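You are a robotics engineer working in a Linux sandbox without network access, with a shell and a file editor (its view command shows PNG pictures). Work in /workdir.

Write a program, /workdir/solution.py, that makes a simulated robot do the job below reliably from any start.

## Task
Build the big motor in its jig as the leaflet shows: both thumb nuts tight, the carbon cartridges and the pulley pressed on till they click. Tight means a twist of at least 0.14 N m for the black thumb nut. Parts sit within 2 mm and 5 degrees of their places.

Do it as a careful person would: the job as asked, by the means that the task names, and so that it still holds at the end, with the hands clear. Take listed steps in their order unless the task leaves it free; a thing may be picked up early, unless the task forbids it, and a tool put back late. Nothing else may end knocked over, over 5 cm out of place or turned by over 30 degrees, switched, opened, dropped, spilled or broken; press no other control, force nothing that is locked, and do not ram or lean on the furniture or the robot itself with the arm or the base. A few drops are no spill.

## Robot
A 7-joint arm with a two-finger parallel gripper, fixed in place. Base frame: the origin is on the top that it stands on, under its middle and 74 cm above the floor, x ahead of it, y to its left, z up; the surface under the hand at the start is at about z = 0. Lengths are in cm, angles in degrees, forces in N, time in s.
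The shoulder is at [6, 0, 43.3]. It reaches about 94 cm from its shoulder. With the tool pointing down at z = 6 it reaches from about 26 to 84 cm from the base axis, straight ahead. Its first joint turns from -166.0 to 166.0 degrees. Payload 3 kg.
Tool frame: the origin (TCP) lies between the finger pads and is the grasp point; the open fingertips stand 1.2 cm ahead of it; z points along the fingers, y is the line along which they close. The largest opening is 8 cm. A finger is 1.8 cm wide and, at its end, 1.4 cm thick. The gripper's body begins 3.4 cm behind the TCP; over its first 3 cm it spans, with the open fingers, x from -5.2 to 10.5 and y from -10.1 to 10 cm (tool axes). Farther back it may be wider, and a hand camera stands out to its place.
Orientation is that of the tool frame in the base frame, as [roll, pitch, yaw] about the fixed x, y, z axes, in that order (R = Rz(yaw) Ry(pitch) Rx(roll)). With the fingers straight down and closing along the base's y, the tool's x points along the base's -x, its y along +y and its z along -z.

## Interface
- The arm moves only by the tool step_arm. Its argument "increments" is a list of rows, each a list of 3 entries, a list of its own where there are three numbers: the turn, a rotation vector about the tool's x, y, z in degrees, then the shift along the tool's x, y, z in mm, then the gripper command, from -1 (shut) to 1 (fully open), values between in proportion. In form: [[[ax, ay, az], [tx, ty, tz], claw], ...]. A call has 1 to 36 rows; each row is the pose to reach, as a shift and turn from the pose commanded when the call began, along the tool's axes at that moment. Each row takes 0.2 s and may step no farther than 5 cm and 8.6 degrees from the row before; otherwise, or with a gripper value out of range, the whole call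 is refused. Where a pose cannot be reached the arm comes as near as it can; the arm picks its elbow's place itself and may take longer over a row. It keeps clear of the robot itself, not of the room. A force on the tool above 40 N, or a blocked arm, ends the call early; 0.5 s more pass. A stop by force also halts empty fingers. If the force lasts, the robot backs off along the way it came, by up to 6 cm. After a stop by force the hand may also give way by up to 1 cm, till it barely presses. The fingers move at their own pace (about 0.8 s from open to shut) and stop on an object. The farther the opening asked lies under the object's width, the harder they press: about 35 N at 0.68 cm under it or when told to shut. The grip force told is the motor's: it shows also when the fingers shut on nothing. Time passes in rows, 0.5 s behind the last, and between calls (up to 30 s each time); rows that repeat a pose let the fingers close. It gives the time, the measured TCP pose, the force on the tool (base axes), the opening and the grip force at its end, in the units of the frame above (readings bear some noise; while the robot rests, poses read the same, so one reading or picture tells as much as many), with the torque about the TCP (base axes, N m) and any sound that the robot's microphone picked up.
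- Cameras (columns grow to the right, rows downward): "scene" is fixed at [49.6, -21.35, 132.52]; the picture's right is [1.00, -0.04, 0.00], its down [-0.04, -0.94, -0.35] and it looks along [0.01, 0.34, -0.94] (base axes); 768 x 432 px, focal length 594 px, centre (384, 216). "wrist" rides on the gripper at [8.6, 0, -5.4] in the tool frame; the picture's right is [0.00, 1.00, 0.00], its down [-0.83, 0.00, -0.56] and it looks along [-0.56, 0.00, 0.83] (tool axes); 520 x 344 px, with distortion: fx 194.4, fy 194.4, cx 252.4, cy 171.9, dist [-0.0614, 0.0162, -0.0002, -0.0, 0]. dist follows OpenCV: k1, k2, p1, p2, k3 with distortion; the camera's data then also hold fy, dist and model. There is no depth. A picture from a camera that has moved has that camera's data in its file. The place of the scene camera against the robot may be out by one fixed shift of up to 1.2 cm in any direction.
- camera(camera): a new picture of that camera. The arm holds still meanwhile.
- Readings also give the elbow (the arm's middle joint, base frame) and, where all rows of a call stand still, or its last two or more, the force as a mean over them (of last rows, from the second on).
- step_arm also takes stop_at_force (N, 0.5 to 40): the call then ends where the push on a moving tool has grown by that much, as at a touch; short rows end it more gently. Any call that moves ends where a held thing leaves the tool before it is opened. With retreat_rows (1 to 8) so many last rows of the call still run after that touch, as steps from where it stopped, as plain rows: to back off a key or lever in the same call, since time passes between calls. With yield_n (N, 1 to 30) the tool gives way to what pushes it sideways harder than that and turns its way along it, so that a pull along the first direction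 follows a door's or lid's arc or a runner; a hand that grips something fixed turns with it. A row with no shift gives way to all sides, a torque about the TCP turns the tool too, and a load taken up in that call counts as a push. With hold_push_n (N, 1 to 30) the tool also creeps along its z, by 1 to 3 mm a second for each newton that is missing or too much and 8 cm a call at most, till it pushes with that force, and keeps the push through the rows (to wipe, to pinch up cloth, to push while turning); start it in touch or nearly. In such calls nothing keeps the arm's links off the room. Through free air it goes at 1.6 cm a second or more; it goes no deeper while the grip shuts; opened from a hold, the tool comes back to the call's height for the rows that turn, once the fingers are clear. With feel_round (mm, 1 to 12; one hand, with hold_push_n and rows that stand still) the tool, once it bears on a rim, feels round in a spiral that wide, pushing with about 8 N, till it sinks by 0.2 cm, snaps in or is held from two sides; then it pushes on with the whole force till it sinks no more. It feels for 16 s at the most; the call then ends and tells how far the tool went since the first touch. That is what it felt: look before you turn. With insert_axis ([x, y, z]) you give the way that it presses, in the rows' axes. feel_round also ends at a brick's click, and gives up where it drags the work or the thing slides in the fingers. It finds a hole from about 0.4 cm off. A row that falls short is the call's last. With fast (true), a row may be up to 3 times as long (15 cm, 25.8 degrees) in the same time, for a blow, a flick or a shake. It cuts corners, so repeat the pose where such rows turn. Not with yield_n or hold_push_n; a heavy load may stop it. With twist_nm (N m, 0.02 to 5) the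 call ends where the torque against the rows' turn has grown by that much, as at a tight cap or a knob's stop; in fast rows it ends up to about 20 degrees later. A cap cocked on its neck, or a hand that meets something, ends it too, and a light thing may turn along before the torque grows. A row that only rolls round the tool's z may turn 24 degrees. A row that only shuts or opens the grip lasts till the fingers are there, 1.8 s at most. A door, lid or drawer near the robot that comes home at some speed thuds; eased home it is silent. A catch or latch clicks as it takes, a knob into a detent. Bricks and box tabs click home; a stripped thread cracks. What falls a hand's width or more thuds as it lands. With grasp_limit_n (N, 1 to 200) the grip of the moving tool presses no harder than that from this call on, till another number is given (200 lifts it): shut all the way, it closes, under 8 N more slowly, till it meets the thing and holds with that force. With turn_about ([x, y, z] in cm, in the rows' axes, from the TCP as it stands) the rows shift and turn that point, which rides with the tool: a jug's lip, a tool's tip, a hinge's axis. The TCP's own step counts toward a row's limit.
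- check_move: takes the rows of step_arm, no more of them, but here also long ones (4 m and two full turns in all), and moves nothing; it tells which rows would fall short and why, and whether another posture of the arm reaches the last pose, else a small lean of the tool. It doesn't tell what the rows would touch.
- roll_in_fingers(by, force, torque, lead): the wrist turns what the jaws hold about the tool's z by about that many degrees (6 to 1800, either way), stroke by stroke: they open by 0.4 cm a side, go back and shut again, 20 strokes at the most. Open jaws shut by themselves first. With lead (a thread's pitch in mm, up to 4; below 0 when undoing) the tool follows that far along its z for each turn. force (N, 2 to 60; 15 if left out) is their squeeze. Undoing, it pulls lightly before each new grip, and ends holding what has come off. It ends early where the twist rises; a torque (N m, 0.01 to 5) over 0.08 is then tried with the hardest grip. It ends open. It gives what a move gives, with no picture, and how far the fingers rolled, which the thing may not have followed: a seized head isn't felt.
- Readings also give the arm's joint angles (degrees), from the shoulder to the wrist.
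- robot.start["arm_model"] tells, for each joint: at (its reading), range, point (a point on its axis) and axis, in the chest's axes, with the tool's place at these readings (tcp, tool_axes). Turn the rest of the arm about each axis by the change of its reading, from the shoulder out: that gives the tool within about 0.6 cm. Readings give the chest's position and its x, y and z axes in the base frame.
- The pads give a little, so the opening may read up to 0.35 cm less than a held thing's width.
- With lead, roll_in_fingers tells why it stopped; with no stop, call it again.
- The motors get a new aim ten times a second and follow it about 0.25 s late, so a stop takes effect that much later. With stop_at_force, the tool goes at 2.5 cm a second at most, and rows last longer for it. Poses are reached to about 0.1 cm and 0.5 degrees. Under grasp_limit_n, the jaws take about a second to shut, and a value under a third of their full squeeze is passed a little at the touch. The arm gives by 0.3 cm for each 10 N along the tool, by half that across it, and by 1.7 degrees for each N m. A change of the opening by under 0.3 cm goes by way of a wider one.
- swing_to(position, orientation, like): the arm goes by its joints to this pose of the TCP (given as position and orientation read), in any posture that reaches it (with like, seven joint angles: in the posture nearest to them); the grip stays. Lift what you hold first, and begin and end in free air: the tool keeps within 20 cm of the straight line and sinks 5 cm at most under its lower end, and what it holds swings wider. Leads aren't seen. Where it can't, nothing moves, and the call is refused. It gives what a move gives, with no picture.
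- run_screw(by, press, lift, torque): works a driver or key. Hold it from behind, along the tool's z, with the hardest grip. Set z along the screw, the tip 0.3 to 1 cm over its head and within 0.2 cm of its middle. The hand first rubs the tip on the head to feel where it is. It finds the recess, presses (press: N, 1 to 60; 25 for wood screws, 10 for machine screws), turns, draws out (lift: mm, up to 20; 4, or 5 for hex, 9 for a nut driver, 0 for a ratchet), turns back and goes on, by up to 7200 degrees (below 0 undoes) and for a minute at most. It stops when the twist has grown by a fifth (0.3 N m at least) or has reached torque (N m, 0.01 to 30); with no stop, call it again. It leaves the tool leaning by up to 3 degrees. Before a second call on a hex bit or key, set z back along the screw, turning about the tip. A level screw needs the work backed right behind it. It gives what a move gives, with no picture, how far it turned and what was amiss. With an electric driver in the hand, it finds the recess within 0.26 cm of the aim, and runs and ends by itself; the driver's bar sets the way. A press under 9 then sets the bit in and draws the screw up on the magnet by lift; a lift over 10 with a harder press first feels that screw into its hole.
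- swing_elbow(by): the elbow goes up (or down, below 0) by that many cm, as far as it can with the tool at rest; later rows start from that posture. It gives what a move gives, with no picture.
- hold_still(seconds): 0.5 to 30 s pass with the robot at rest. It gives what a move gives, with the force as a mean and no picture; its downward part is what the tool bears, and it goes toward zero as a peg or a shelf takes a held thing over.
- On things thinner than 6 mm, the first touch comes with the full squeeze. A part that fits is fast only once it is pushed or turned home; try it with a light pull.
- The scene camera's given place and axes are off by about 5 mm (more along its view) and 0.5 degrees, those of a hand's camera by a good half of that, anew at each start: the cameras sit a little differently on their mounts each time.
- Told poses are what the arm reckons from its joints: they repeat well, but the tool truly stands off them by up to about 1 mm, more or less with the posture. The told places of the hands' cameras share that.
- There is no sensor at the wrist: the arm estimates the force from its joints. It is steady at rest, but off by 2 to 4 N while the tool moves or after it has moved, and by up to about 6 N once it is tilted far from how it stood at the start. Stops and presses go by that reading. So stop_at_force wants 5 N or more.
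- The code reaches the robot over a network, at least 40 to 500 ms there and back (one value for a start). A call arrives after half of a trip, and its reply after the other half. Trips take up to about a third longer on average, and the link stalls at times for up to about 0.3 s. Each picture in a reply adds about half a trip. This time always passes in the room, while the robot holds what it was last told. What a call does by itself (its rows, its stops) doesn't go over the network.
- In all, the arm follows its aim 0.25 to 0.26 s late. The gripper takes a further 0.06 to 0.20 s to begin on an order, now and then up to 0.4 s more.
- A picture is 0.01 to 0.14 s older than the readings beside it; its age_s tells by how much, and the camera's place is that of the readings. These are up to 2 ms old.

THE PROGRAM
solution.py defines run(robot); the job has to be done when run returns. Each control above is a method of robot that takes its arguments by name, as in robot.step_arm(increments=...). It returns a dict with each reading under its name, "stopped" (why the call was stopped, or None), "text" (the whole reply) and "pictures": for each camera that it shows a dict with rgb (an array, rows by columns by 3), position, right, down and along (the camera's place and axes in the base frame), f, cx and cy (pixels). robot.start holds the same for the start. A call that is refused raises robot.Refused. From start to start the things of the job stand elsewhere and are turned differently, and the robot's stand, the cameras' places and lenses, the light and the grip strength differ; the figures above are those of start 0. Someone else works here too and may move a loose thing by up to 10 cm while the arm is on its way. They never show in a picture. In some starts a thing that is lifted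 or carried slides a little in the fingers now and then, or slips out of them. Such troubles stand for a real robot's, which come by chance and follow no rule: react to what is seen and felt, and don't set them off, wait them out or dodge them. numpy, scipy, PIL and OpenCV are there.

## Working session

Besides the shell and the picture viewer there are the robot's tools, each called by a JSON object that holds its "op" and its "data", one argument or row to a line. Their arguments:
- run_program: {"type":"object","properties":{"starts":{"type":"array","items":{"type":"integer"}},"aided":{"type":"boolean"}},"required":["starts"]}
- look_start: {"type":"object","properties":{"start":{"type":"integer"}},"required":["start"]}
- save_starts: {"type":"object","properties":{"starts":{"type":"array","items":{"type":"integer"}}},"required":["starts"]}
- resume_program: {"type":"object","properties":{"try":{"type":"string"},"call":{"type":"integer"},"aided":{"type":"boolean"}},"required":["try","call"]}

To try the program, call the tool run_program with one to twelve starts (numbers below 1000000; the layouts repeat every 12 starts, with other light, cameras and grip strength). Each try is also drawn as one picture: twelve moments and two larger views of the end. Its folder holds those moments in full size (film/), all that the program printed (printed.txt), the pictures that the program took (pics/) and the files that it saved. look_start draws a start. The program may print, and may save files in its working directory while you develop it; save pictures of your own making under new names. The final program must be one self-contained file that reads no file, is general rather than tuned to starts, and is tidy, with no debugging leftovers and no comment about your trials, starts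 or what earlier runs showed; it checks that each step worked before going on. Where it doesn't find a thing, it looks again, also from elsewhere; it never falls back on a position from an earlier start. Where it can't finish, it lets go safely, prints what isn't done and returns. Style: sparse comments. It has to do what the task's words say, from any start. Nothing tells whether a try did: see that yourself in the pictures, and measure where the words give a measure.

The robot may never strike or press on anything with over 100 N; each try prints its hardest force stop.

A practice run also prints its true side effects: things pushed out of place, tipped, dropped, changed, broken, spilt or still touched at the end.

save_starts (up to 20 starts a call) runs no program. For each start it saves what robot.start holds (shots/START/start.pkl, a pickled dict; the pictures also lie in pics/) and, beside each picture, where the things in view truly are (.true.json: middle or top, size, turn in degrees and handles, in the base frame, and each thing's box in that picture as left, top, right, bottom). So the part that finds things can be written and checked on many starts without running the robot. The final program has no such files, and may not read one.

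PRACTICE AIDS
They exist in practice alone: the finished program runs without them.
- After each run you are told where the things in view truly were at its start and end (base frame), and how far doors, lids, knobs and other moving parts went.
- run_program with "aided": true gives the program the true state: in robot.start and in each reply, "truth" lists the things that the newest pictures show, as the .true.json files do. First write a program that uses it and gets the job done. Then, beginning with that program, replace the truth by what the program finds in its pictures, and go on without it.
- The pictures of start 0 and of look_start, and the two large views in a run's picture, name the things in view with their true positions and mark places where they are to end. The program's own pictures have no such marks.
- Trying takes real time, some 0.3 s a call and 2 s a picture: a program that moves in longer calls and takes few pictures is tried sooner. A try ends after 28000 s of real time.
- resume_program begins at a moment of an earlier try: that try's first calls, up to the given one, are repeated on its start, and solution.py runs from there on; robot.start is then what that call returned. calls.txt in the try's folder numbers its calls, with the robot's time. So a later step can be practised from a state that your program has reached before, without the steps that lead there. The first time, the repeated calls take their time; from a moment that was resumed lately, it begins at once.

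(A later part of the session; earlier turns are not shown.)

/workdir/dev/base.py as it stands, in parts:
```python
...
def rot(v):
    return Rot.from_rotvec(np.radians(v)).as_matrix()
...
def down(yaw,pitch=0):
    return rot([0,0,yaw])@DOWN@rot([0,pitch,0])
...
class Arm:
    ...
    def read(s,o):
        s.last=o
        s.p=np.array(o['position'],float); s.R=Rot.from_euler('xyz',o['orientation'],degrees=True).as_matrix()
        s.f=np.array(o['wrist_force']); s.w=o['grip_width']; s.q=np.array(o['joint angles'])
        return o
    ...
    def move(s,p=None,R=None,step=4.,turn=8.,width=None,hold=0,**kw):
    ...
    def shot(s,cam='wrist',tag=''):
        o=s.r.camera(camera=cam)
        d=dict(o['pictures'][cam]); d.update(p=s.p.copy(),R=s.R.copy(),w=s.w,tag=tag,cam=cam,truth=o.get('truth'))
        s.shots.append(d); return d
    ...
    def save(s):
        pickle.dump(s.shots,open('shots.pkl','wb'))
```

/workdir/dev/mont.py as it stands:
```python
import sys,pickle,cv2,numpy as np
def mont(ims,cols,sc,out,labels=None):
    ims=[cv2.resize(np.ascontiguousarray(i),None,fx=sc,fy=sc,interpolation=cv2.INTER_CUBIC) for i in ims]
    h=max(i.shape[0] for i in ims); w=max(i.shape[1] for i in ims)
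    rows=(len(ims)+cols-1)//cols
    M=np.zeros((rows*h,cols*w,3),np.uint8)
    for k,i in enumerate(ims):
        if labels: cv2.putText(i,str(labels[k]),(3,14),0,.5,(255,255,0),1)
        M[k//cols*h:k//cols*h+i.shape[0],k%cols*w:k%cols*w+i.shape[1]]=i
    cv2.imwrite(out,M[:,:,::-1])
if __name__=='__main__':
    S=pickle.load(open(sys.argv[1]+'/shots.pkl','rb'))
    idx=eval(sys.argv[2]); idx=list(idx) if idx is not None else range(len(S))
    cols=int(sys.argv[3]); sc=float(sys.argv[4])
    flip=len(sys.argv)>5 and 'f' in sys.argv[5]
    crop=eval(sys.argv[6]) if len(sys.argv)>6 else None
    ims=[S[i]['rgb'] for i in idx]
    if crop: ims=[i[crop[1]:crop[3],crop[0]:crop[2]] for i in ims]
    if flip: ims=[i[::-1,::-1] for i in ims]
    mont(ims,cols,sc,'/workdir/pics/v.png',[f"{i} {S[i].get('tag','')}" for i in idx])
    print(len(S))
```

{"op": "run_program", "data": {
  "starts": [1,4,5]
}}

```text
start 1: the program ran to its end; ended at 20 s after 13 calls; force stops 0; side effects: none; picture: runs/006_start1/film.png
truly, at the start (base frame, cm): red pole piece middle [47.3, 7.0, 0.6], turned -3.0 degrees; ball bearing middle [33.5, 16.0, 3.0], turned 0.0 degrees; ball bearing middle [58.5, 16.0, 3.0], turned 0.0 degrees; armature middle [27.9, 33.4, 7.3], turned -147.0 degrees; steel motor housing middle [34.5, 8.1, 3.0], turned 43.0 degrees; brass spacer middle [37.9, 25.3, 2.6], turned -167.0 degrees; motor end plate middle [49.0, 33.5, 2.5], turned 165.0 degrees; white impeller middle [57.3, 8.5, 0.9], turned 135.0 degrees; black thumb nut middle [56.5, 40.7, 2.5], turned 79.0 degrees; black thumb nut middle [79.5, 24.2, 2.5], turned 32.0 degrees; carbon cartridge middle [40.8, 27.8, 3.3], turned 142.0 degrees; carbon cartridge middle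 [55.7, 22.3, 3.3], turned 23.0 degrees; brass pulley middle [73.9, 36.4, 2.5], turned 97.0 degrees; motor end bell middle [46.0, 20.5, 6.2], turned 0.0 degrees
truly, at the end (base frame, cm): steel motor housing middle [34.5, 8.1, 3.0], turned 43.0 degrees; black thumb nut middle [79.5, 24.2, 2.5], turned 32.0 degrees; brass pulley middle [73.9, 36.4, 2.5], turned 97.0 degrees
front it found no way there; nothing moved

start 4: the program ran to its end; ended at 26 s after 13 calls; force stops 0; side effects: none; picture: runs/006_start4/film.png
truly, at the start (base frame, cm): red pole piece middle [31.8, 19.7, 3.9], turned -21.0 degrees; blue pole piece middle [24.9, 30.7, 3.9], turned 24.0 degrees; ball bearing middle [38.5, 16.0, 3.0], turned 0.0 degrees; ball bearing middle [63.5, 16.0, 3.0], turned 0.0 degrees; armature middle [37.6, 30.5, 7.3], turned -155.0 degrees; steel motor housing middle [33.0, 8.8, 3.0], turned 174.0 degrees; brass spacer middle [45.3, 34.5, 2.6], turned 123.0 degrees; motor end plate middle [63.9, 33.8, 2.5], turned -87.0 degrees; white impeller middle [54.7, 9.2, 0.9], turned -18.0 degrees; black thumb nut middle [47.1, 29.9, 2.5], turned -150.0 degrees; black thumb nut middle [78.4, 7.9, 0.7], turned -158.0 degrees; carbon cartridge middle [52.1, 33.5, 3.3], turned -130.0 degrees; carbon cartridge middle [76.0, 35.5, 3.3], turned 30.0 degrees; brass pulley middle [80.8, 33.0, 2.5], turned 18.0 degrees; leaflet middle [45.0, 55.5, 13.3], turned 0.0 degrees; big motor board middle [51.0, 27.5, 2.6], turned 0.0 degrees
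truly, at the end (base frame, cm): steel motor housing middle [33.0, 8.8, 3.0], turned 174.0 degrees; motor end plate middle [63.9, 33.8, 2.5], turned -87.0 degrees; black thumb nut middle [78.4, 7.9, 0.7], turned -158.0 degrees; carbon cartridge middle [76.0, 35.5, 3.3], turned 30.0 degrees; brass pulley middle [80.8, 33.0, 2.5], turned 18.0 degrees
front it found no way there; nothing moved

start 5: the program ran to its end; ended at 21 s after 13 calls; force stops 0; side effects: none; picture: runs/006_start5/film.png
truly, at the start (base frame, cm): red pole piece middle [23.4, 25.8, 3.9], turned 45.0 degrees; blue pole piece middle [43.4, 39.1, 3.9], turned 117.0 degrees; ball bearing middle [38.5, 21.0, 3.0], turned 0.0 degrees; ball bearing middle [63.5, 21.0, 3.0], turned 0.0 degrees; armature middle [27.0, 16.9, 7.3], turned 72.0 degrees; steel motor housing middle [21.9, 37.0, 4.8], turned 98.0 degrees; brass spacer middle [51.9, 19.3, 2.6], turned 164.0 degrees; motor end plate middle [73.0, 30.4, 2.5], turned -93.0 degrees; white impeller middle [86.9, 20.5, 2.7], turned -168.0 degrees; black thumb nut middle [56.5, 39.9, 2.5], turned 61.0 degrees; black thumb nut middle [56.2, 34.5, 2.5], turned -4.0 degrees; carbon cartridge middle [49.2, 44.8, 3.3], turned 46.0 degrees; carbon cartridge middle [47.4, 37.2, 3.3], turned 138.0 degrees; brass pulley middle [56.2, 16.8, 2.5], turned 71.0 degrees; motor end bell middle [51.0, 25.5, 6.2], turned 0.0 degrees
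truly, at the end (base frame, cm): red pole piece middle [23.4, 25.8, 3.9], turned 45.0 degrees; armature middle [27.0, 16.9, 7.3], turned 72.0 degrees; white impeller middle [86.9, 20.5, 2.7], turned -168.0 degrees
front it found no way there; nothing moved
```

```bash
cd /workdir; stat -c '%n %y' runs/006_start*/film.png runs/006_start*/solution.py runs/006_start*/shots.pkl; python3 - <<'EOF'
import pickle,numpy as np,cv2,sys
sys.path.insert(0,'dev')
from mont import mont
S=pickle.load(open('runs/006_start5/shots.pkl','rb'))
ims=[]
for s in S[:4]:
    im=cv2.resize(s['rgb'],None,fx=2,fy=2,interpolation=cv2.INTER_CUBIC)
    def pr(t):
        X=s['p']+s['R']@np.array(t,float)-s['position']; z=X@s['along']
        return (int(2*(s['cx']+s['f']*(X@s['right'])/z)),int(2*(s['cy']+s['f']*(X@s['down'])/z)))
    for z in range(-14,3,2):
        for u in range(-12,13,2):
            t=(u,0,z) if s['tag']=='side' else (0,u,z)
            cv2.circle(im,pr(t),2,(255,0,0) if u and z else (0,255,0),-1)
    ims.append(im[:,500:1400]); print(s['tag'],s['R'].round(2).tolist())
mont(ims,2,1,'pics/v.png')
EOF
```

```text
runs/006_start1/film.png 1970-01-01 00:00:00.000000000 +0000
runs/006_start4/film.png 1970-01-01 00:00:00.000000000 +0000
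runs/006_start5/film.png 1970-01-01 00:00:00.000000000 +0000
runs/006_start1/solution.py 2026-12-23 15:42:45.309293857 +0000
runs/006_start4/solution.py 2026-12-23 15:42:40.819913687 +0000
runs/006_start5/solution.py 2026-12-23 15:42:45.187180275 +0000
runs/006_start1/shots.pkl 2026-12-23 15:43:05.501173995 +0000
runs/006_start4/shots.pkl 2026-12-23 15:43:03.236122741 +0000
runs/006_start5/shots.pkl 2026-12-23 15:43:07.053009518 +0000
side [[-0.76, 0.21, 0.62], [-0.59, 0.16, -0.79], [-0.27, -0.96, 0.0]]
negx [[0.21, 0.76, 0.61], [0.16, 0.59, -0.79], [-0.96, 0.26, -0.0]]
posx [[-0.21, -0.76, 0.61], [-0.17, -0.59, -0.79], [0.96, -0.27, -0.0]]
posx2 [[-0.21, -0.76, 0.61], [-0.17, -0.59, -0.79], [0.96, -0.27, -0.0]]
```

View /workdir/pics/v.png

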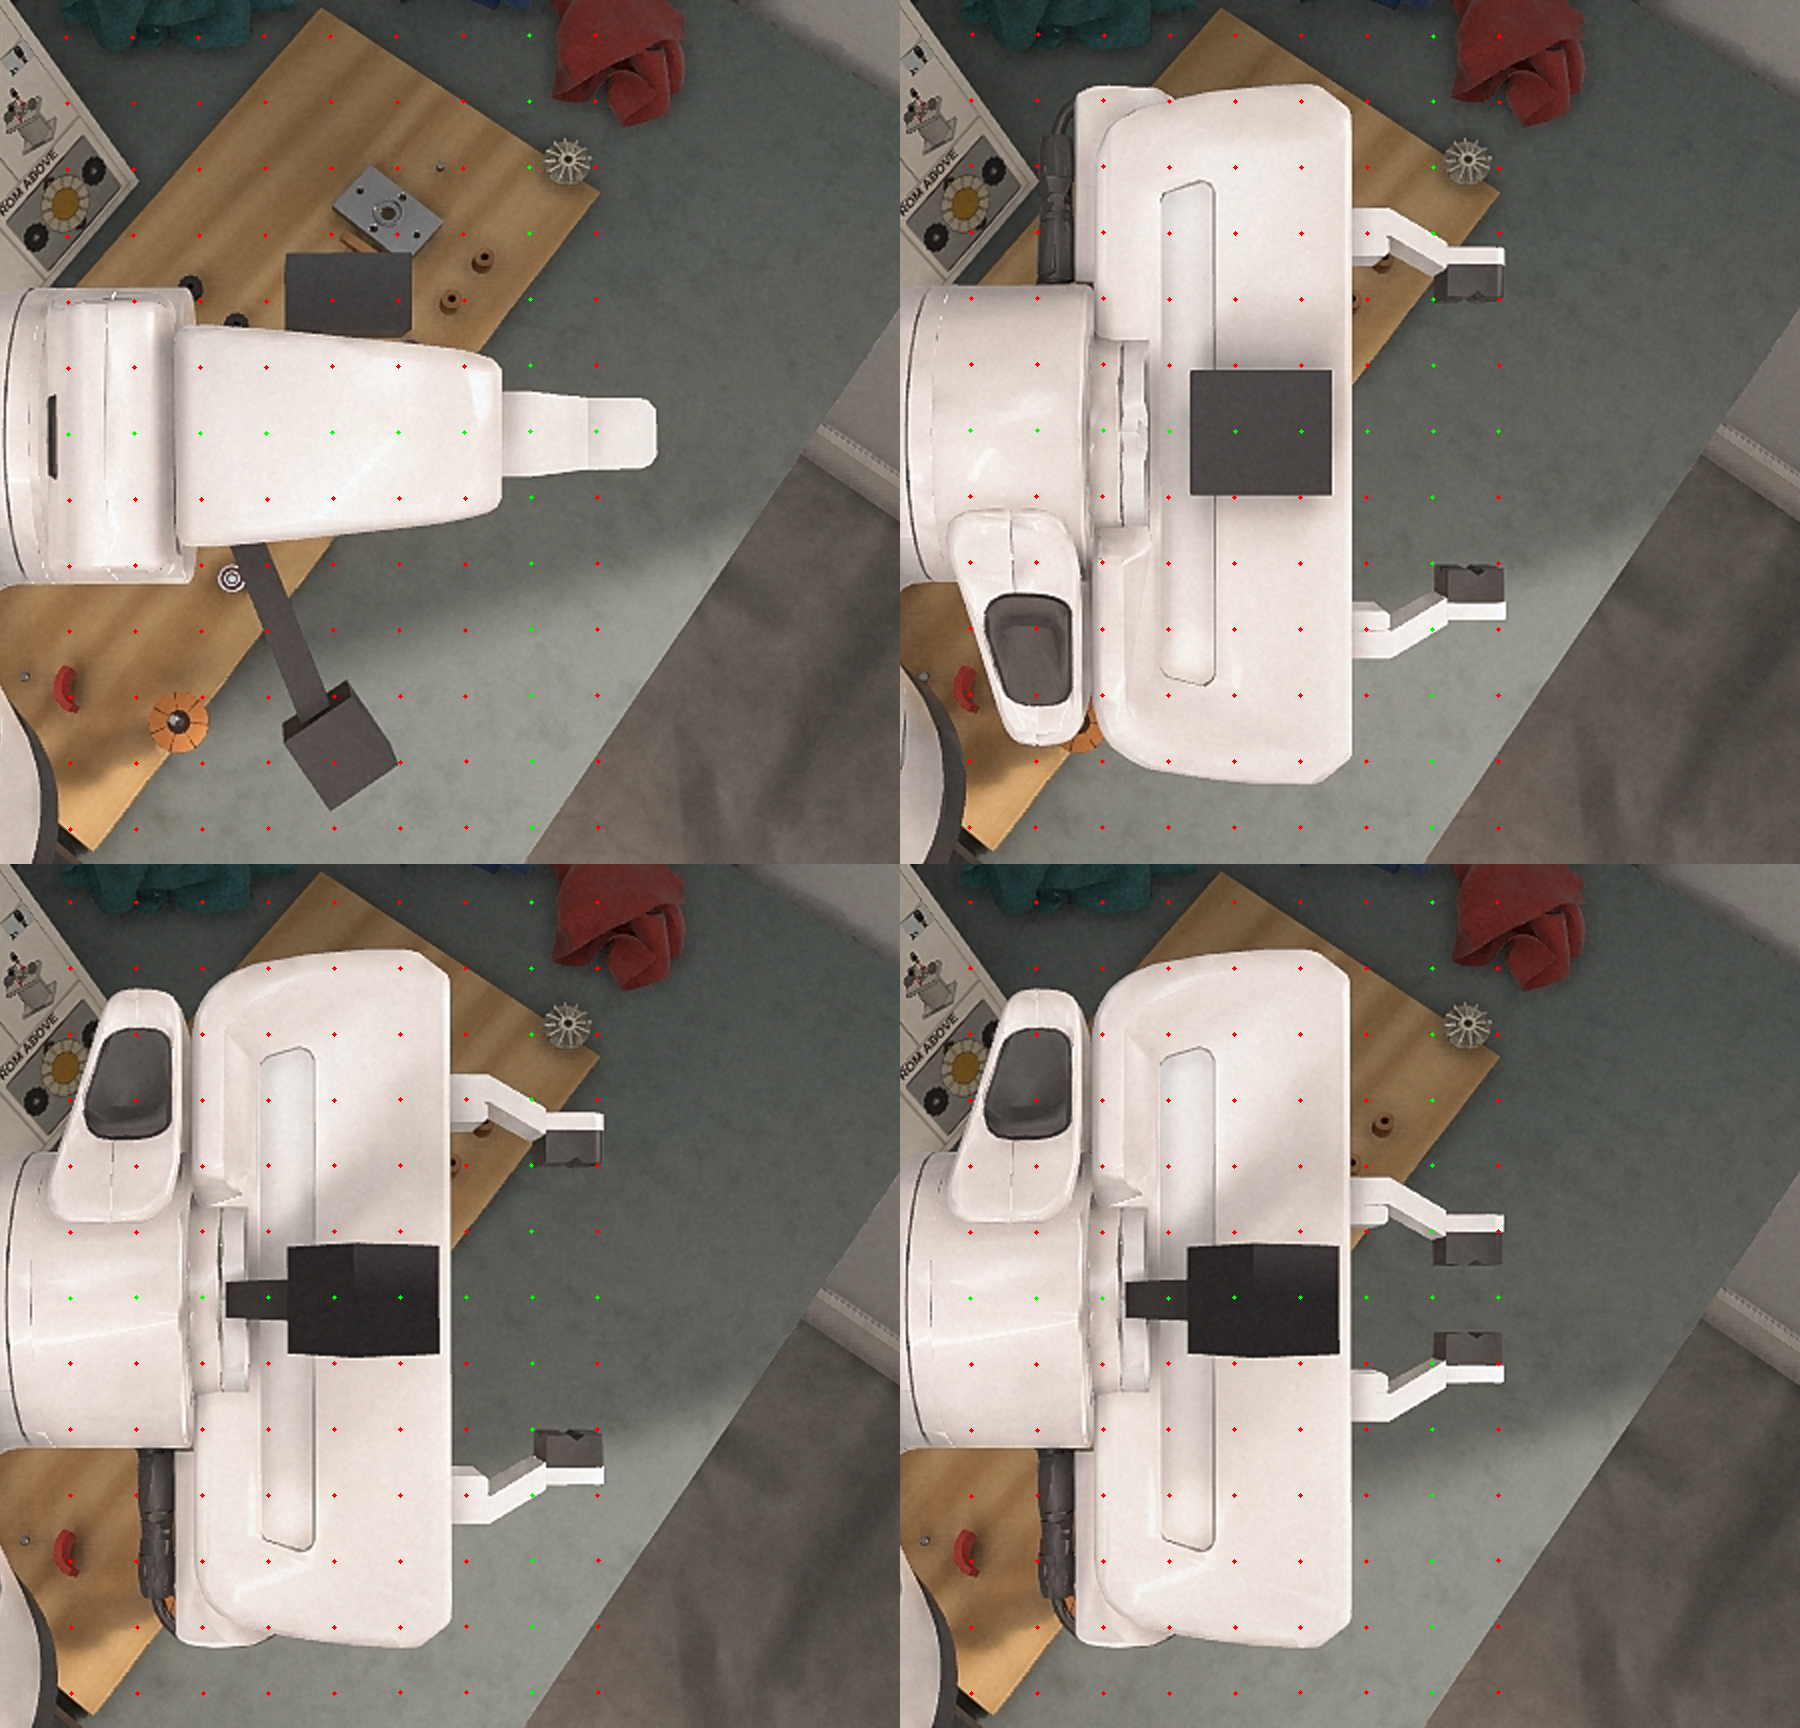

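```bash
cd /workdir; cat > dev/e4.py <<'EOF'
def run(robot):
    a=Arm(robot)
    c=robot.start['pictures']['scene']
    r,d,al=c['right'],c['down'],c['along']
    T=robot.start['truth']
    def find(n,k=0): return [t for t in T if t['name']==n][k]
    four=abs(c['position'][0]-52.4)<1
    def go(p,R,like=None):
        try:
            kw={} if like is None else dict(like=list(map(float,like)))
            o=a.read(robot.swing_to(position=list(map(float,p)),orientation=list(map(float,Rot.from_matrix(R).as_euler('xyz',degrees=True))),**kw))
            a.cp,a.cR=a.p.copy(),a.R.copy(); return True
        except robot.Refused as e: print(e)
    if four: L=[('brass spacer',0,.4,2.6),('black thumb nut',0,.6,3.4),('carbon cartridge',0,.8,2.6),('armature',0,1.8,2.4),('white impeller',0,.7,5.4),('motor end plate',0,.7,7)]
    else: L=[('ball bearing',1,.5,3.6),('brass pulley',0,.5,3.8),('blue pole piece',0,1.0,2.4),('steel motor housing',0,1.2,7)]
    a.move([50,10,35],down(0)); home=a.q.copy()
    for n,k,depth,w in L:
        t=find(n,k); p=np.array(t['centre'],float); p[2]=t['foot_top_z'][1]-depth+1.2
        yaw=90 if n=='white impeller' else 20
        if n=='white impeller': yaw=90
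        if n=='motor end plate': yaw=(t['yaw']+90)%180-90; p[2]=1.8+.3+1.2
        if 'pole' in n:
            yaw=(t['yaw']+90)%180-90
        a.move([*p[:2],24],down(yaw),width=w); a.move(p+[0,0,2.5],hold=1); a.shot(tag=n+' pre')
        a.move(p,step=1,hold=1,stop_at_force=10); print(n,p,a.p,a.f)
        a.move(width=0,hold=6,grasp_limit_n=15); print(a.w,a.last['gripper_force']); a.shot(tag=n+' shut')
        a.move([*p[:2],24],step=3); a.shot(tag=n+' up')
        a.move([50,10,40],down(0))
        D=15 if n not in('armature',) else 19
        off={'armature':4.5,'steel motor housing':3.5,'blue pole piece':2.2,'carbon cartridge':1.8}.get(n,1.2)
        R0=np.column_stack([al,np.cross(r,al),r])
        ok=go(c['position']+al*(D+14),R0)
        if ok:
            a.move(c['position']+al*D-r*off,R0,hold=1); a.shot('scene',n+' side'); a.shot(tag=n+' hi')
            R1=R0@rot([0,-40,0])
            a.move(c['position']+al*(D+2)-R1[:,2]*off,R1,hold=1); a.shot('scene',n+' below')
            a.move(c['position']+al*(D+14),R0)
        go([50,10,40],down(0),home)
        a.move([*p[:2],24],down(yaw)); a.move(p+[0,0,1]); a.move(p+[0,0,-.3],step=.3,stop_at_force=6); print('down',a.p,a.f)
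        a.move(width=w,hold=4); a.move([*p[:2],24],step=3)
    a.save()
EOF
cat dev/base.py dev/e4.py > solution.py
```

```text
(no output)
```

{"op": "run_program", "data": {
  "starts": [4,5],
  "aided": true
}}

```text
start 4: the program ran to its end; ended at 222 s after 133 calls; force stops 0; side effects: none; picture: runs/007_start4/film.png
truly, at the start (base frame, cm): red pole piece middle [31.8, 19.7, 3.9], turned -21.0 degrees; blue pole piece middle [24.9, 30.7, 3.9], turned 24.0 degrees; ball bearing middle [38.5, 16.0, 3.0], turned 0.0 degrees; ball bearing middle [63.5, 16.0, 3.0], turned 0.0 degrees; armature middle [37.6, 30.5, 7.3], turned -155.0 degrees; steel motor housing middle [33.0, 8.8, 3.0], turned 174.0 degrees; brass spacer middle [45.3, 34.5, 2.6], turned 123.0 degrees; motor end plate middle [63.9, 33.8, 2.5], turned -87.0 degrees; white impeller middle [54.7, 9.2, 0.9], turned -18.0 degrees; black thumb nut middle [47.1, 29.9, 2.5], turned -150.0 degrees; black thumb nut middle [78.4, 7.9, 0.7], turned -158.0 degrees; carbon cartridge middle [52.1, 33.5, 3.3], turned -130.0 degrees; carbon cartridge middle [76.0, 35.5, 3.3], turned 30.0 degrees; brass pulley middle [80.8, 33.0, 2.5], turned 18.0 degrees; leaflet middle [45.0, 55.5, 13.3], turned 0.0 degrees; big motor board middle [51.0, 27.5, 2.6], turned 0.0 degrees
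truly, at the end (base frame, cm): red pole piece middle [31.8, 19.7, 3.9], turned -21.0 degrees; blue pole piece middle [24.9, 30.7, 3.9], turned 24.0 degrees; ball bearing middle [38.5, 16.0, 3.0], turned 0.0 degrees; ball bearing middle [63.5, 16.0, 3.0], turned 0.0 degrees; armature middle [40.0, 30.6, 4.0], turned -84.0 degrees; steel motor housing middle [33.0, 8.8, 3.0], turned 174.0 degrees; brass spacer middle [29.2, 33.0, 2.4], turned 91.0 degrees; motor end plate middle [63.9, 33.8, 2.5], turned -87.0 degrees; white impeller middle [40.6, 8.3, 1.1], turned -12.0 degrees; black thumb nut middle [47.1, 29.9, 2.5], turned -150.0 degrees; black thumb nut middle [78.4, 7.9, 0.7], turned -158.0 degrees; carbon cartridge middle [38.0, 34.3, 2.4], turned 122.0 degrees; carbon cartridge middle [76.0, 35.5, 3.3], turned 30.0 degrees; brass pulley middle [80.8, 33.0, 2.5], turned 18.0 degrees; big motor board middle [51.0, 27.5, 2.6], turned 0.0 degrees; motor end bell middle [51.0, 20.5, 6.2], turned 0.0 degrees
brass spacer [45.3 34.5  4.2] [45.26 34.53  4.22] [0.6 0.8 0.5]
1.15 13.6
it found no way there; nothing moved
down [30.91 33.29  6.52] [ 0.2 -0.3 -0.1]
black thumb nut [47.1 29.9  3.8] [32.99 28.81  6.13] [ 0.3  0.7 -0.3]
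0.0 15.1
STOP stopped in row 4: the force on the tool changed by as much as was asked; the commanded pose now lies on the row's line, as far along as the tool got
down [46.88 29.98  4.42] [-0.4 -0.3 -0.2]
carbon cartridge [52.1 33.5  5.2] [52.08 33.48  5.24] [0.5 0.7 0.6]
1.12 13.5
it found no way there; nothing moved
STOP stopped in row 5: the force on the tool changed by as much as was asked; the commanded pose now lies on the row's line, as far along as the tool got
down [37.89 32.69  6.64] [ 0.  -0.3  0.8]
armature [37.6 30.5 12.1] [37.62 30.5  12.13] [0.  0.7 0.6]
0.0 27.0
down [37.75 30.62 11.93] [0.2 0.1 0.4]
white impeller [54.7  9.2  2.3] [54.72  9.34  2.34] [0.7 0.4 0.3]
4.12 13.1
it found no way there; nothing moved
down [41.58  8.63  3.1 ] [0.6 0.4 1.7]
STOP stopped in row 3: the force on the tool changed by as much as was asked; the commanded pose now lies on the row's line, as far along as the tool got
motor end plate [63.9 33.8  3.3] [49.48 33.78  3.82] [0.5 0.4 2.4]
0.0 16.2
STOP stopped in row 2: the force on the tool changed by as much as was asked; the commanded pose now lies on the row's line, as far along as the tool got
down [63.96 33.84  4.43] [-0.6  1.   1.4]

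start 5: the program ran to its end; ended at 175 s after 89 calls; force stops 2, the hardest at 40 N; side effects: none; picture: runs/007_start5/film.png
truly, at the start (base frame, cm): red pole piece middle [23.4, 25.8, 3.9], turned 45.0 degrees; blue pole piece middle [43.4, 39.1, 3.9], turned 117.0 degrees; ball bearing middle [38.5, 21.0, 3.0], turned 0.0 degrees; ball bearing middle [63.5, 21.0, 3.0], turned 0.0 degrees; armature middle [27.0, 16.9, 7.3], turned 72.0 degrees; steel motor housing middle [21.9, 37.0, 4.8], turned 98.0 degrees; brass spacer middle [51.9, 19.3, 2.6], turned 164.0 degrees; motor end plate middle [73.0, 30.4, 2.5], turned -93.0 degrees; white impeller middle [86.9, 20.5, 2.7], turned -168.0 degrees; black thumb nut middle [56.5, 39.9, 2.5], turned 61.0 degrees; black thumb nut middle [56.2, 34.5, 2.5], turned -4.0 degrees; carbon cartridge middle [49.2, 44.8, 3.3], turned 46.0 degrees; carbon cartridge middle [47.4, 37.2, 3.3], turned 138.0 degrees; brass pulley middle [56.2, 16.8, 2.5], turned 71.0 degrees; motor end bell middle [51.0, 25.5, 6.2], turned 0.0 degrees
truly, at the end (base frame, cm): red pole piece middle [23.4, 25.8, 3.9], turned 45.0 degrees; blue pole piece middle [43.4, 39.1, 3.9], turned 124.0 degrees; ball bearing middle [38.5, 21.0, 3.0], turned 0.0 degrees; ball bearing middle [63.5, 21.0, 3.0], turned -15.0 degrees; armature middle [27.0, 16.9, 7.3], turned 72.0 degrees; steel motor housing middle [21.7, 36.8, 4.8], turned 99.0 degrees; brass spacer middle [51.9, 19.3, 2.6], turned 164.0 degrees; motor end plate middle [73.0, 30.4, 2.5], turned -93.0 degrees; white impeller middle [86.9, 20.5, 2.7], turned -168.0 degrees; black thumb nut middle [56.5, 39.9, 2.5], turned 61.0 degrees; black thumb nut middle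 [56.2, 34.5, 2.5], turned -4.0 degrees; carbon cartridge middle [49.2, 44.8, 3.3], turned 46.0 degrees; carbon cartridge middle [47.4, 37.2, 3.3], turned 138.0 degrees; brass pulley middle [56.2, 16.8, 2.5], turned 71.0 degrees; leaflet middle [41.4, 60.3, 13.3], turned 1.0 degrees; big motor board middle [51.0, 32.5, 2.6], turned 0.0 degrees
ball bearing [63.5 21.   4. ] [63.49 20.98  4.03] [-0.1  1.1  0.8]
2.18 12.4
STOP stopped in row 5: the force on the tool changed by as much as was asked; the commanded pose now lies on the row's line, as far along as the tool got
down [63.4  21.03  4.  ] [ 1.2 -0.2  1.1]
STOP stopped in row 6: the force on the tool passed its limit at 40 N (the readings are from after the stop); the commanded pose is now the measured one
STOP stopped in row 2: the force on the tool changed by as much as was asked; the commanded pose now lies on the row's line, as far along as the tool got
brass pulley [56.2 16.8  3.9] [56.43 16.94  7.13] [1.1 0.2 0.3]
0.0 6.0
STOP stopped in row 5: the force on the tool passed its limit at 40 N (the readings are from after the stop); the commanded pose is now the measured one
STOP stopped in row 3: the force on the tool changed by as much as was asked; the commanded pose now lies on the row's line, as far along as the tool got
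down [56.41 17.01  7.08] [-1.  -0.9  1.1]
blue pole piece [43.4 39.1  6.2] [43.59 39.15  5.94] [ 0.6 -0.8  0.6]
0.77 30.1
STOP stopped in row 5: the force on the tool changed by as much as was asked; the commanded pose now lies on the row's line, as far along as the tool got
down [43.51 39.11  6.38] [-1.2  0.6  1.4]
steel motor housing [21.9 37.   7.8] [21.87 37.08  7.78] [ 0.3 -2.7  1.1]
5.17 13.0
STOP stopped in row 5: the force on the tool changed by as much as was asked; the commanded pose now lies on the row's line, as far along as the tool got
down [21.68 36.77  7.78] [ 0.6  0.3 -1.6]
```

```bash
cd /workdir; python3 - <<'EOF'
import pickle,numpy as np,cv2,sys
sys.path.insert(0,'dev')
from mont import mont
ims=[];lab=[]
for st in (4,5):
  S=pickle.load(open(f'runs/007_start{st}/shots.pkl','rb'))
  for i,s in enumerate(S):
    if s['cam']=='scene' and s['w']>0.2:
        ims.append(s['rgb'][66:366,214:554]); lab.append(f"{st}.{i} {s['tag']}")
mont(ims,4,1.4,'pics/v.png',lab)
EOF
```

```text
(no output)
```

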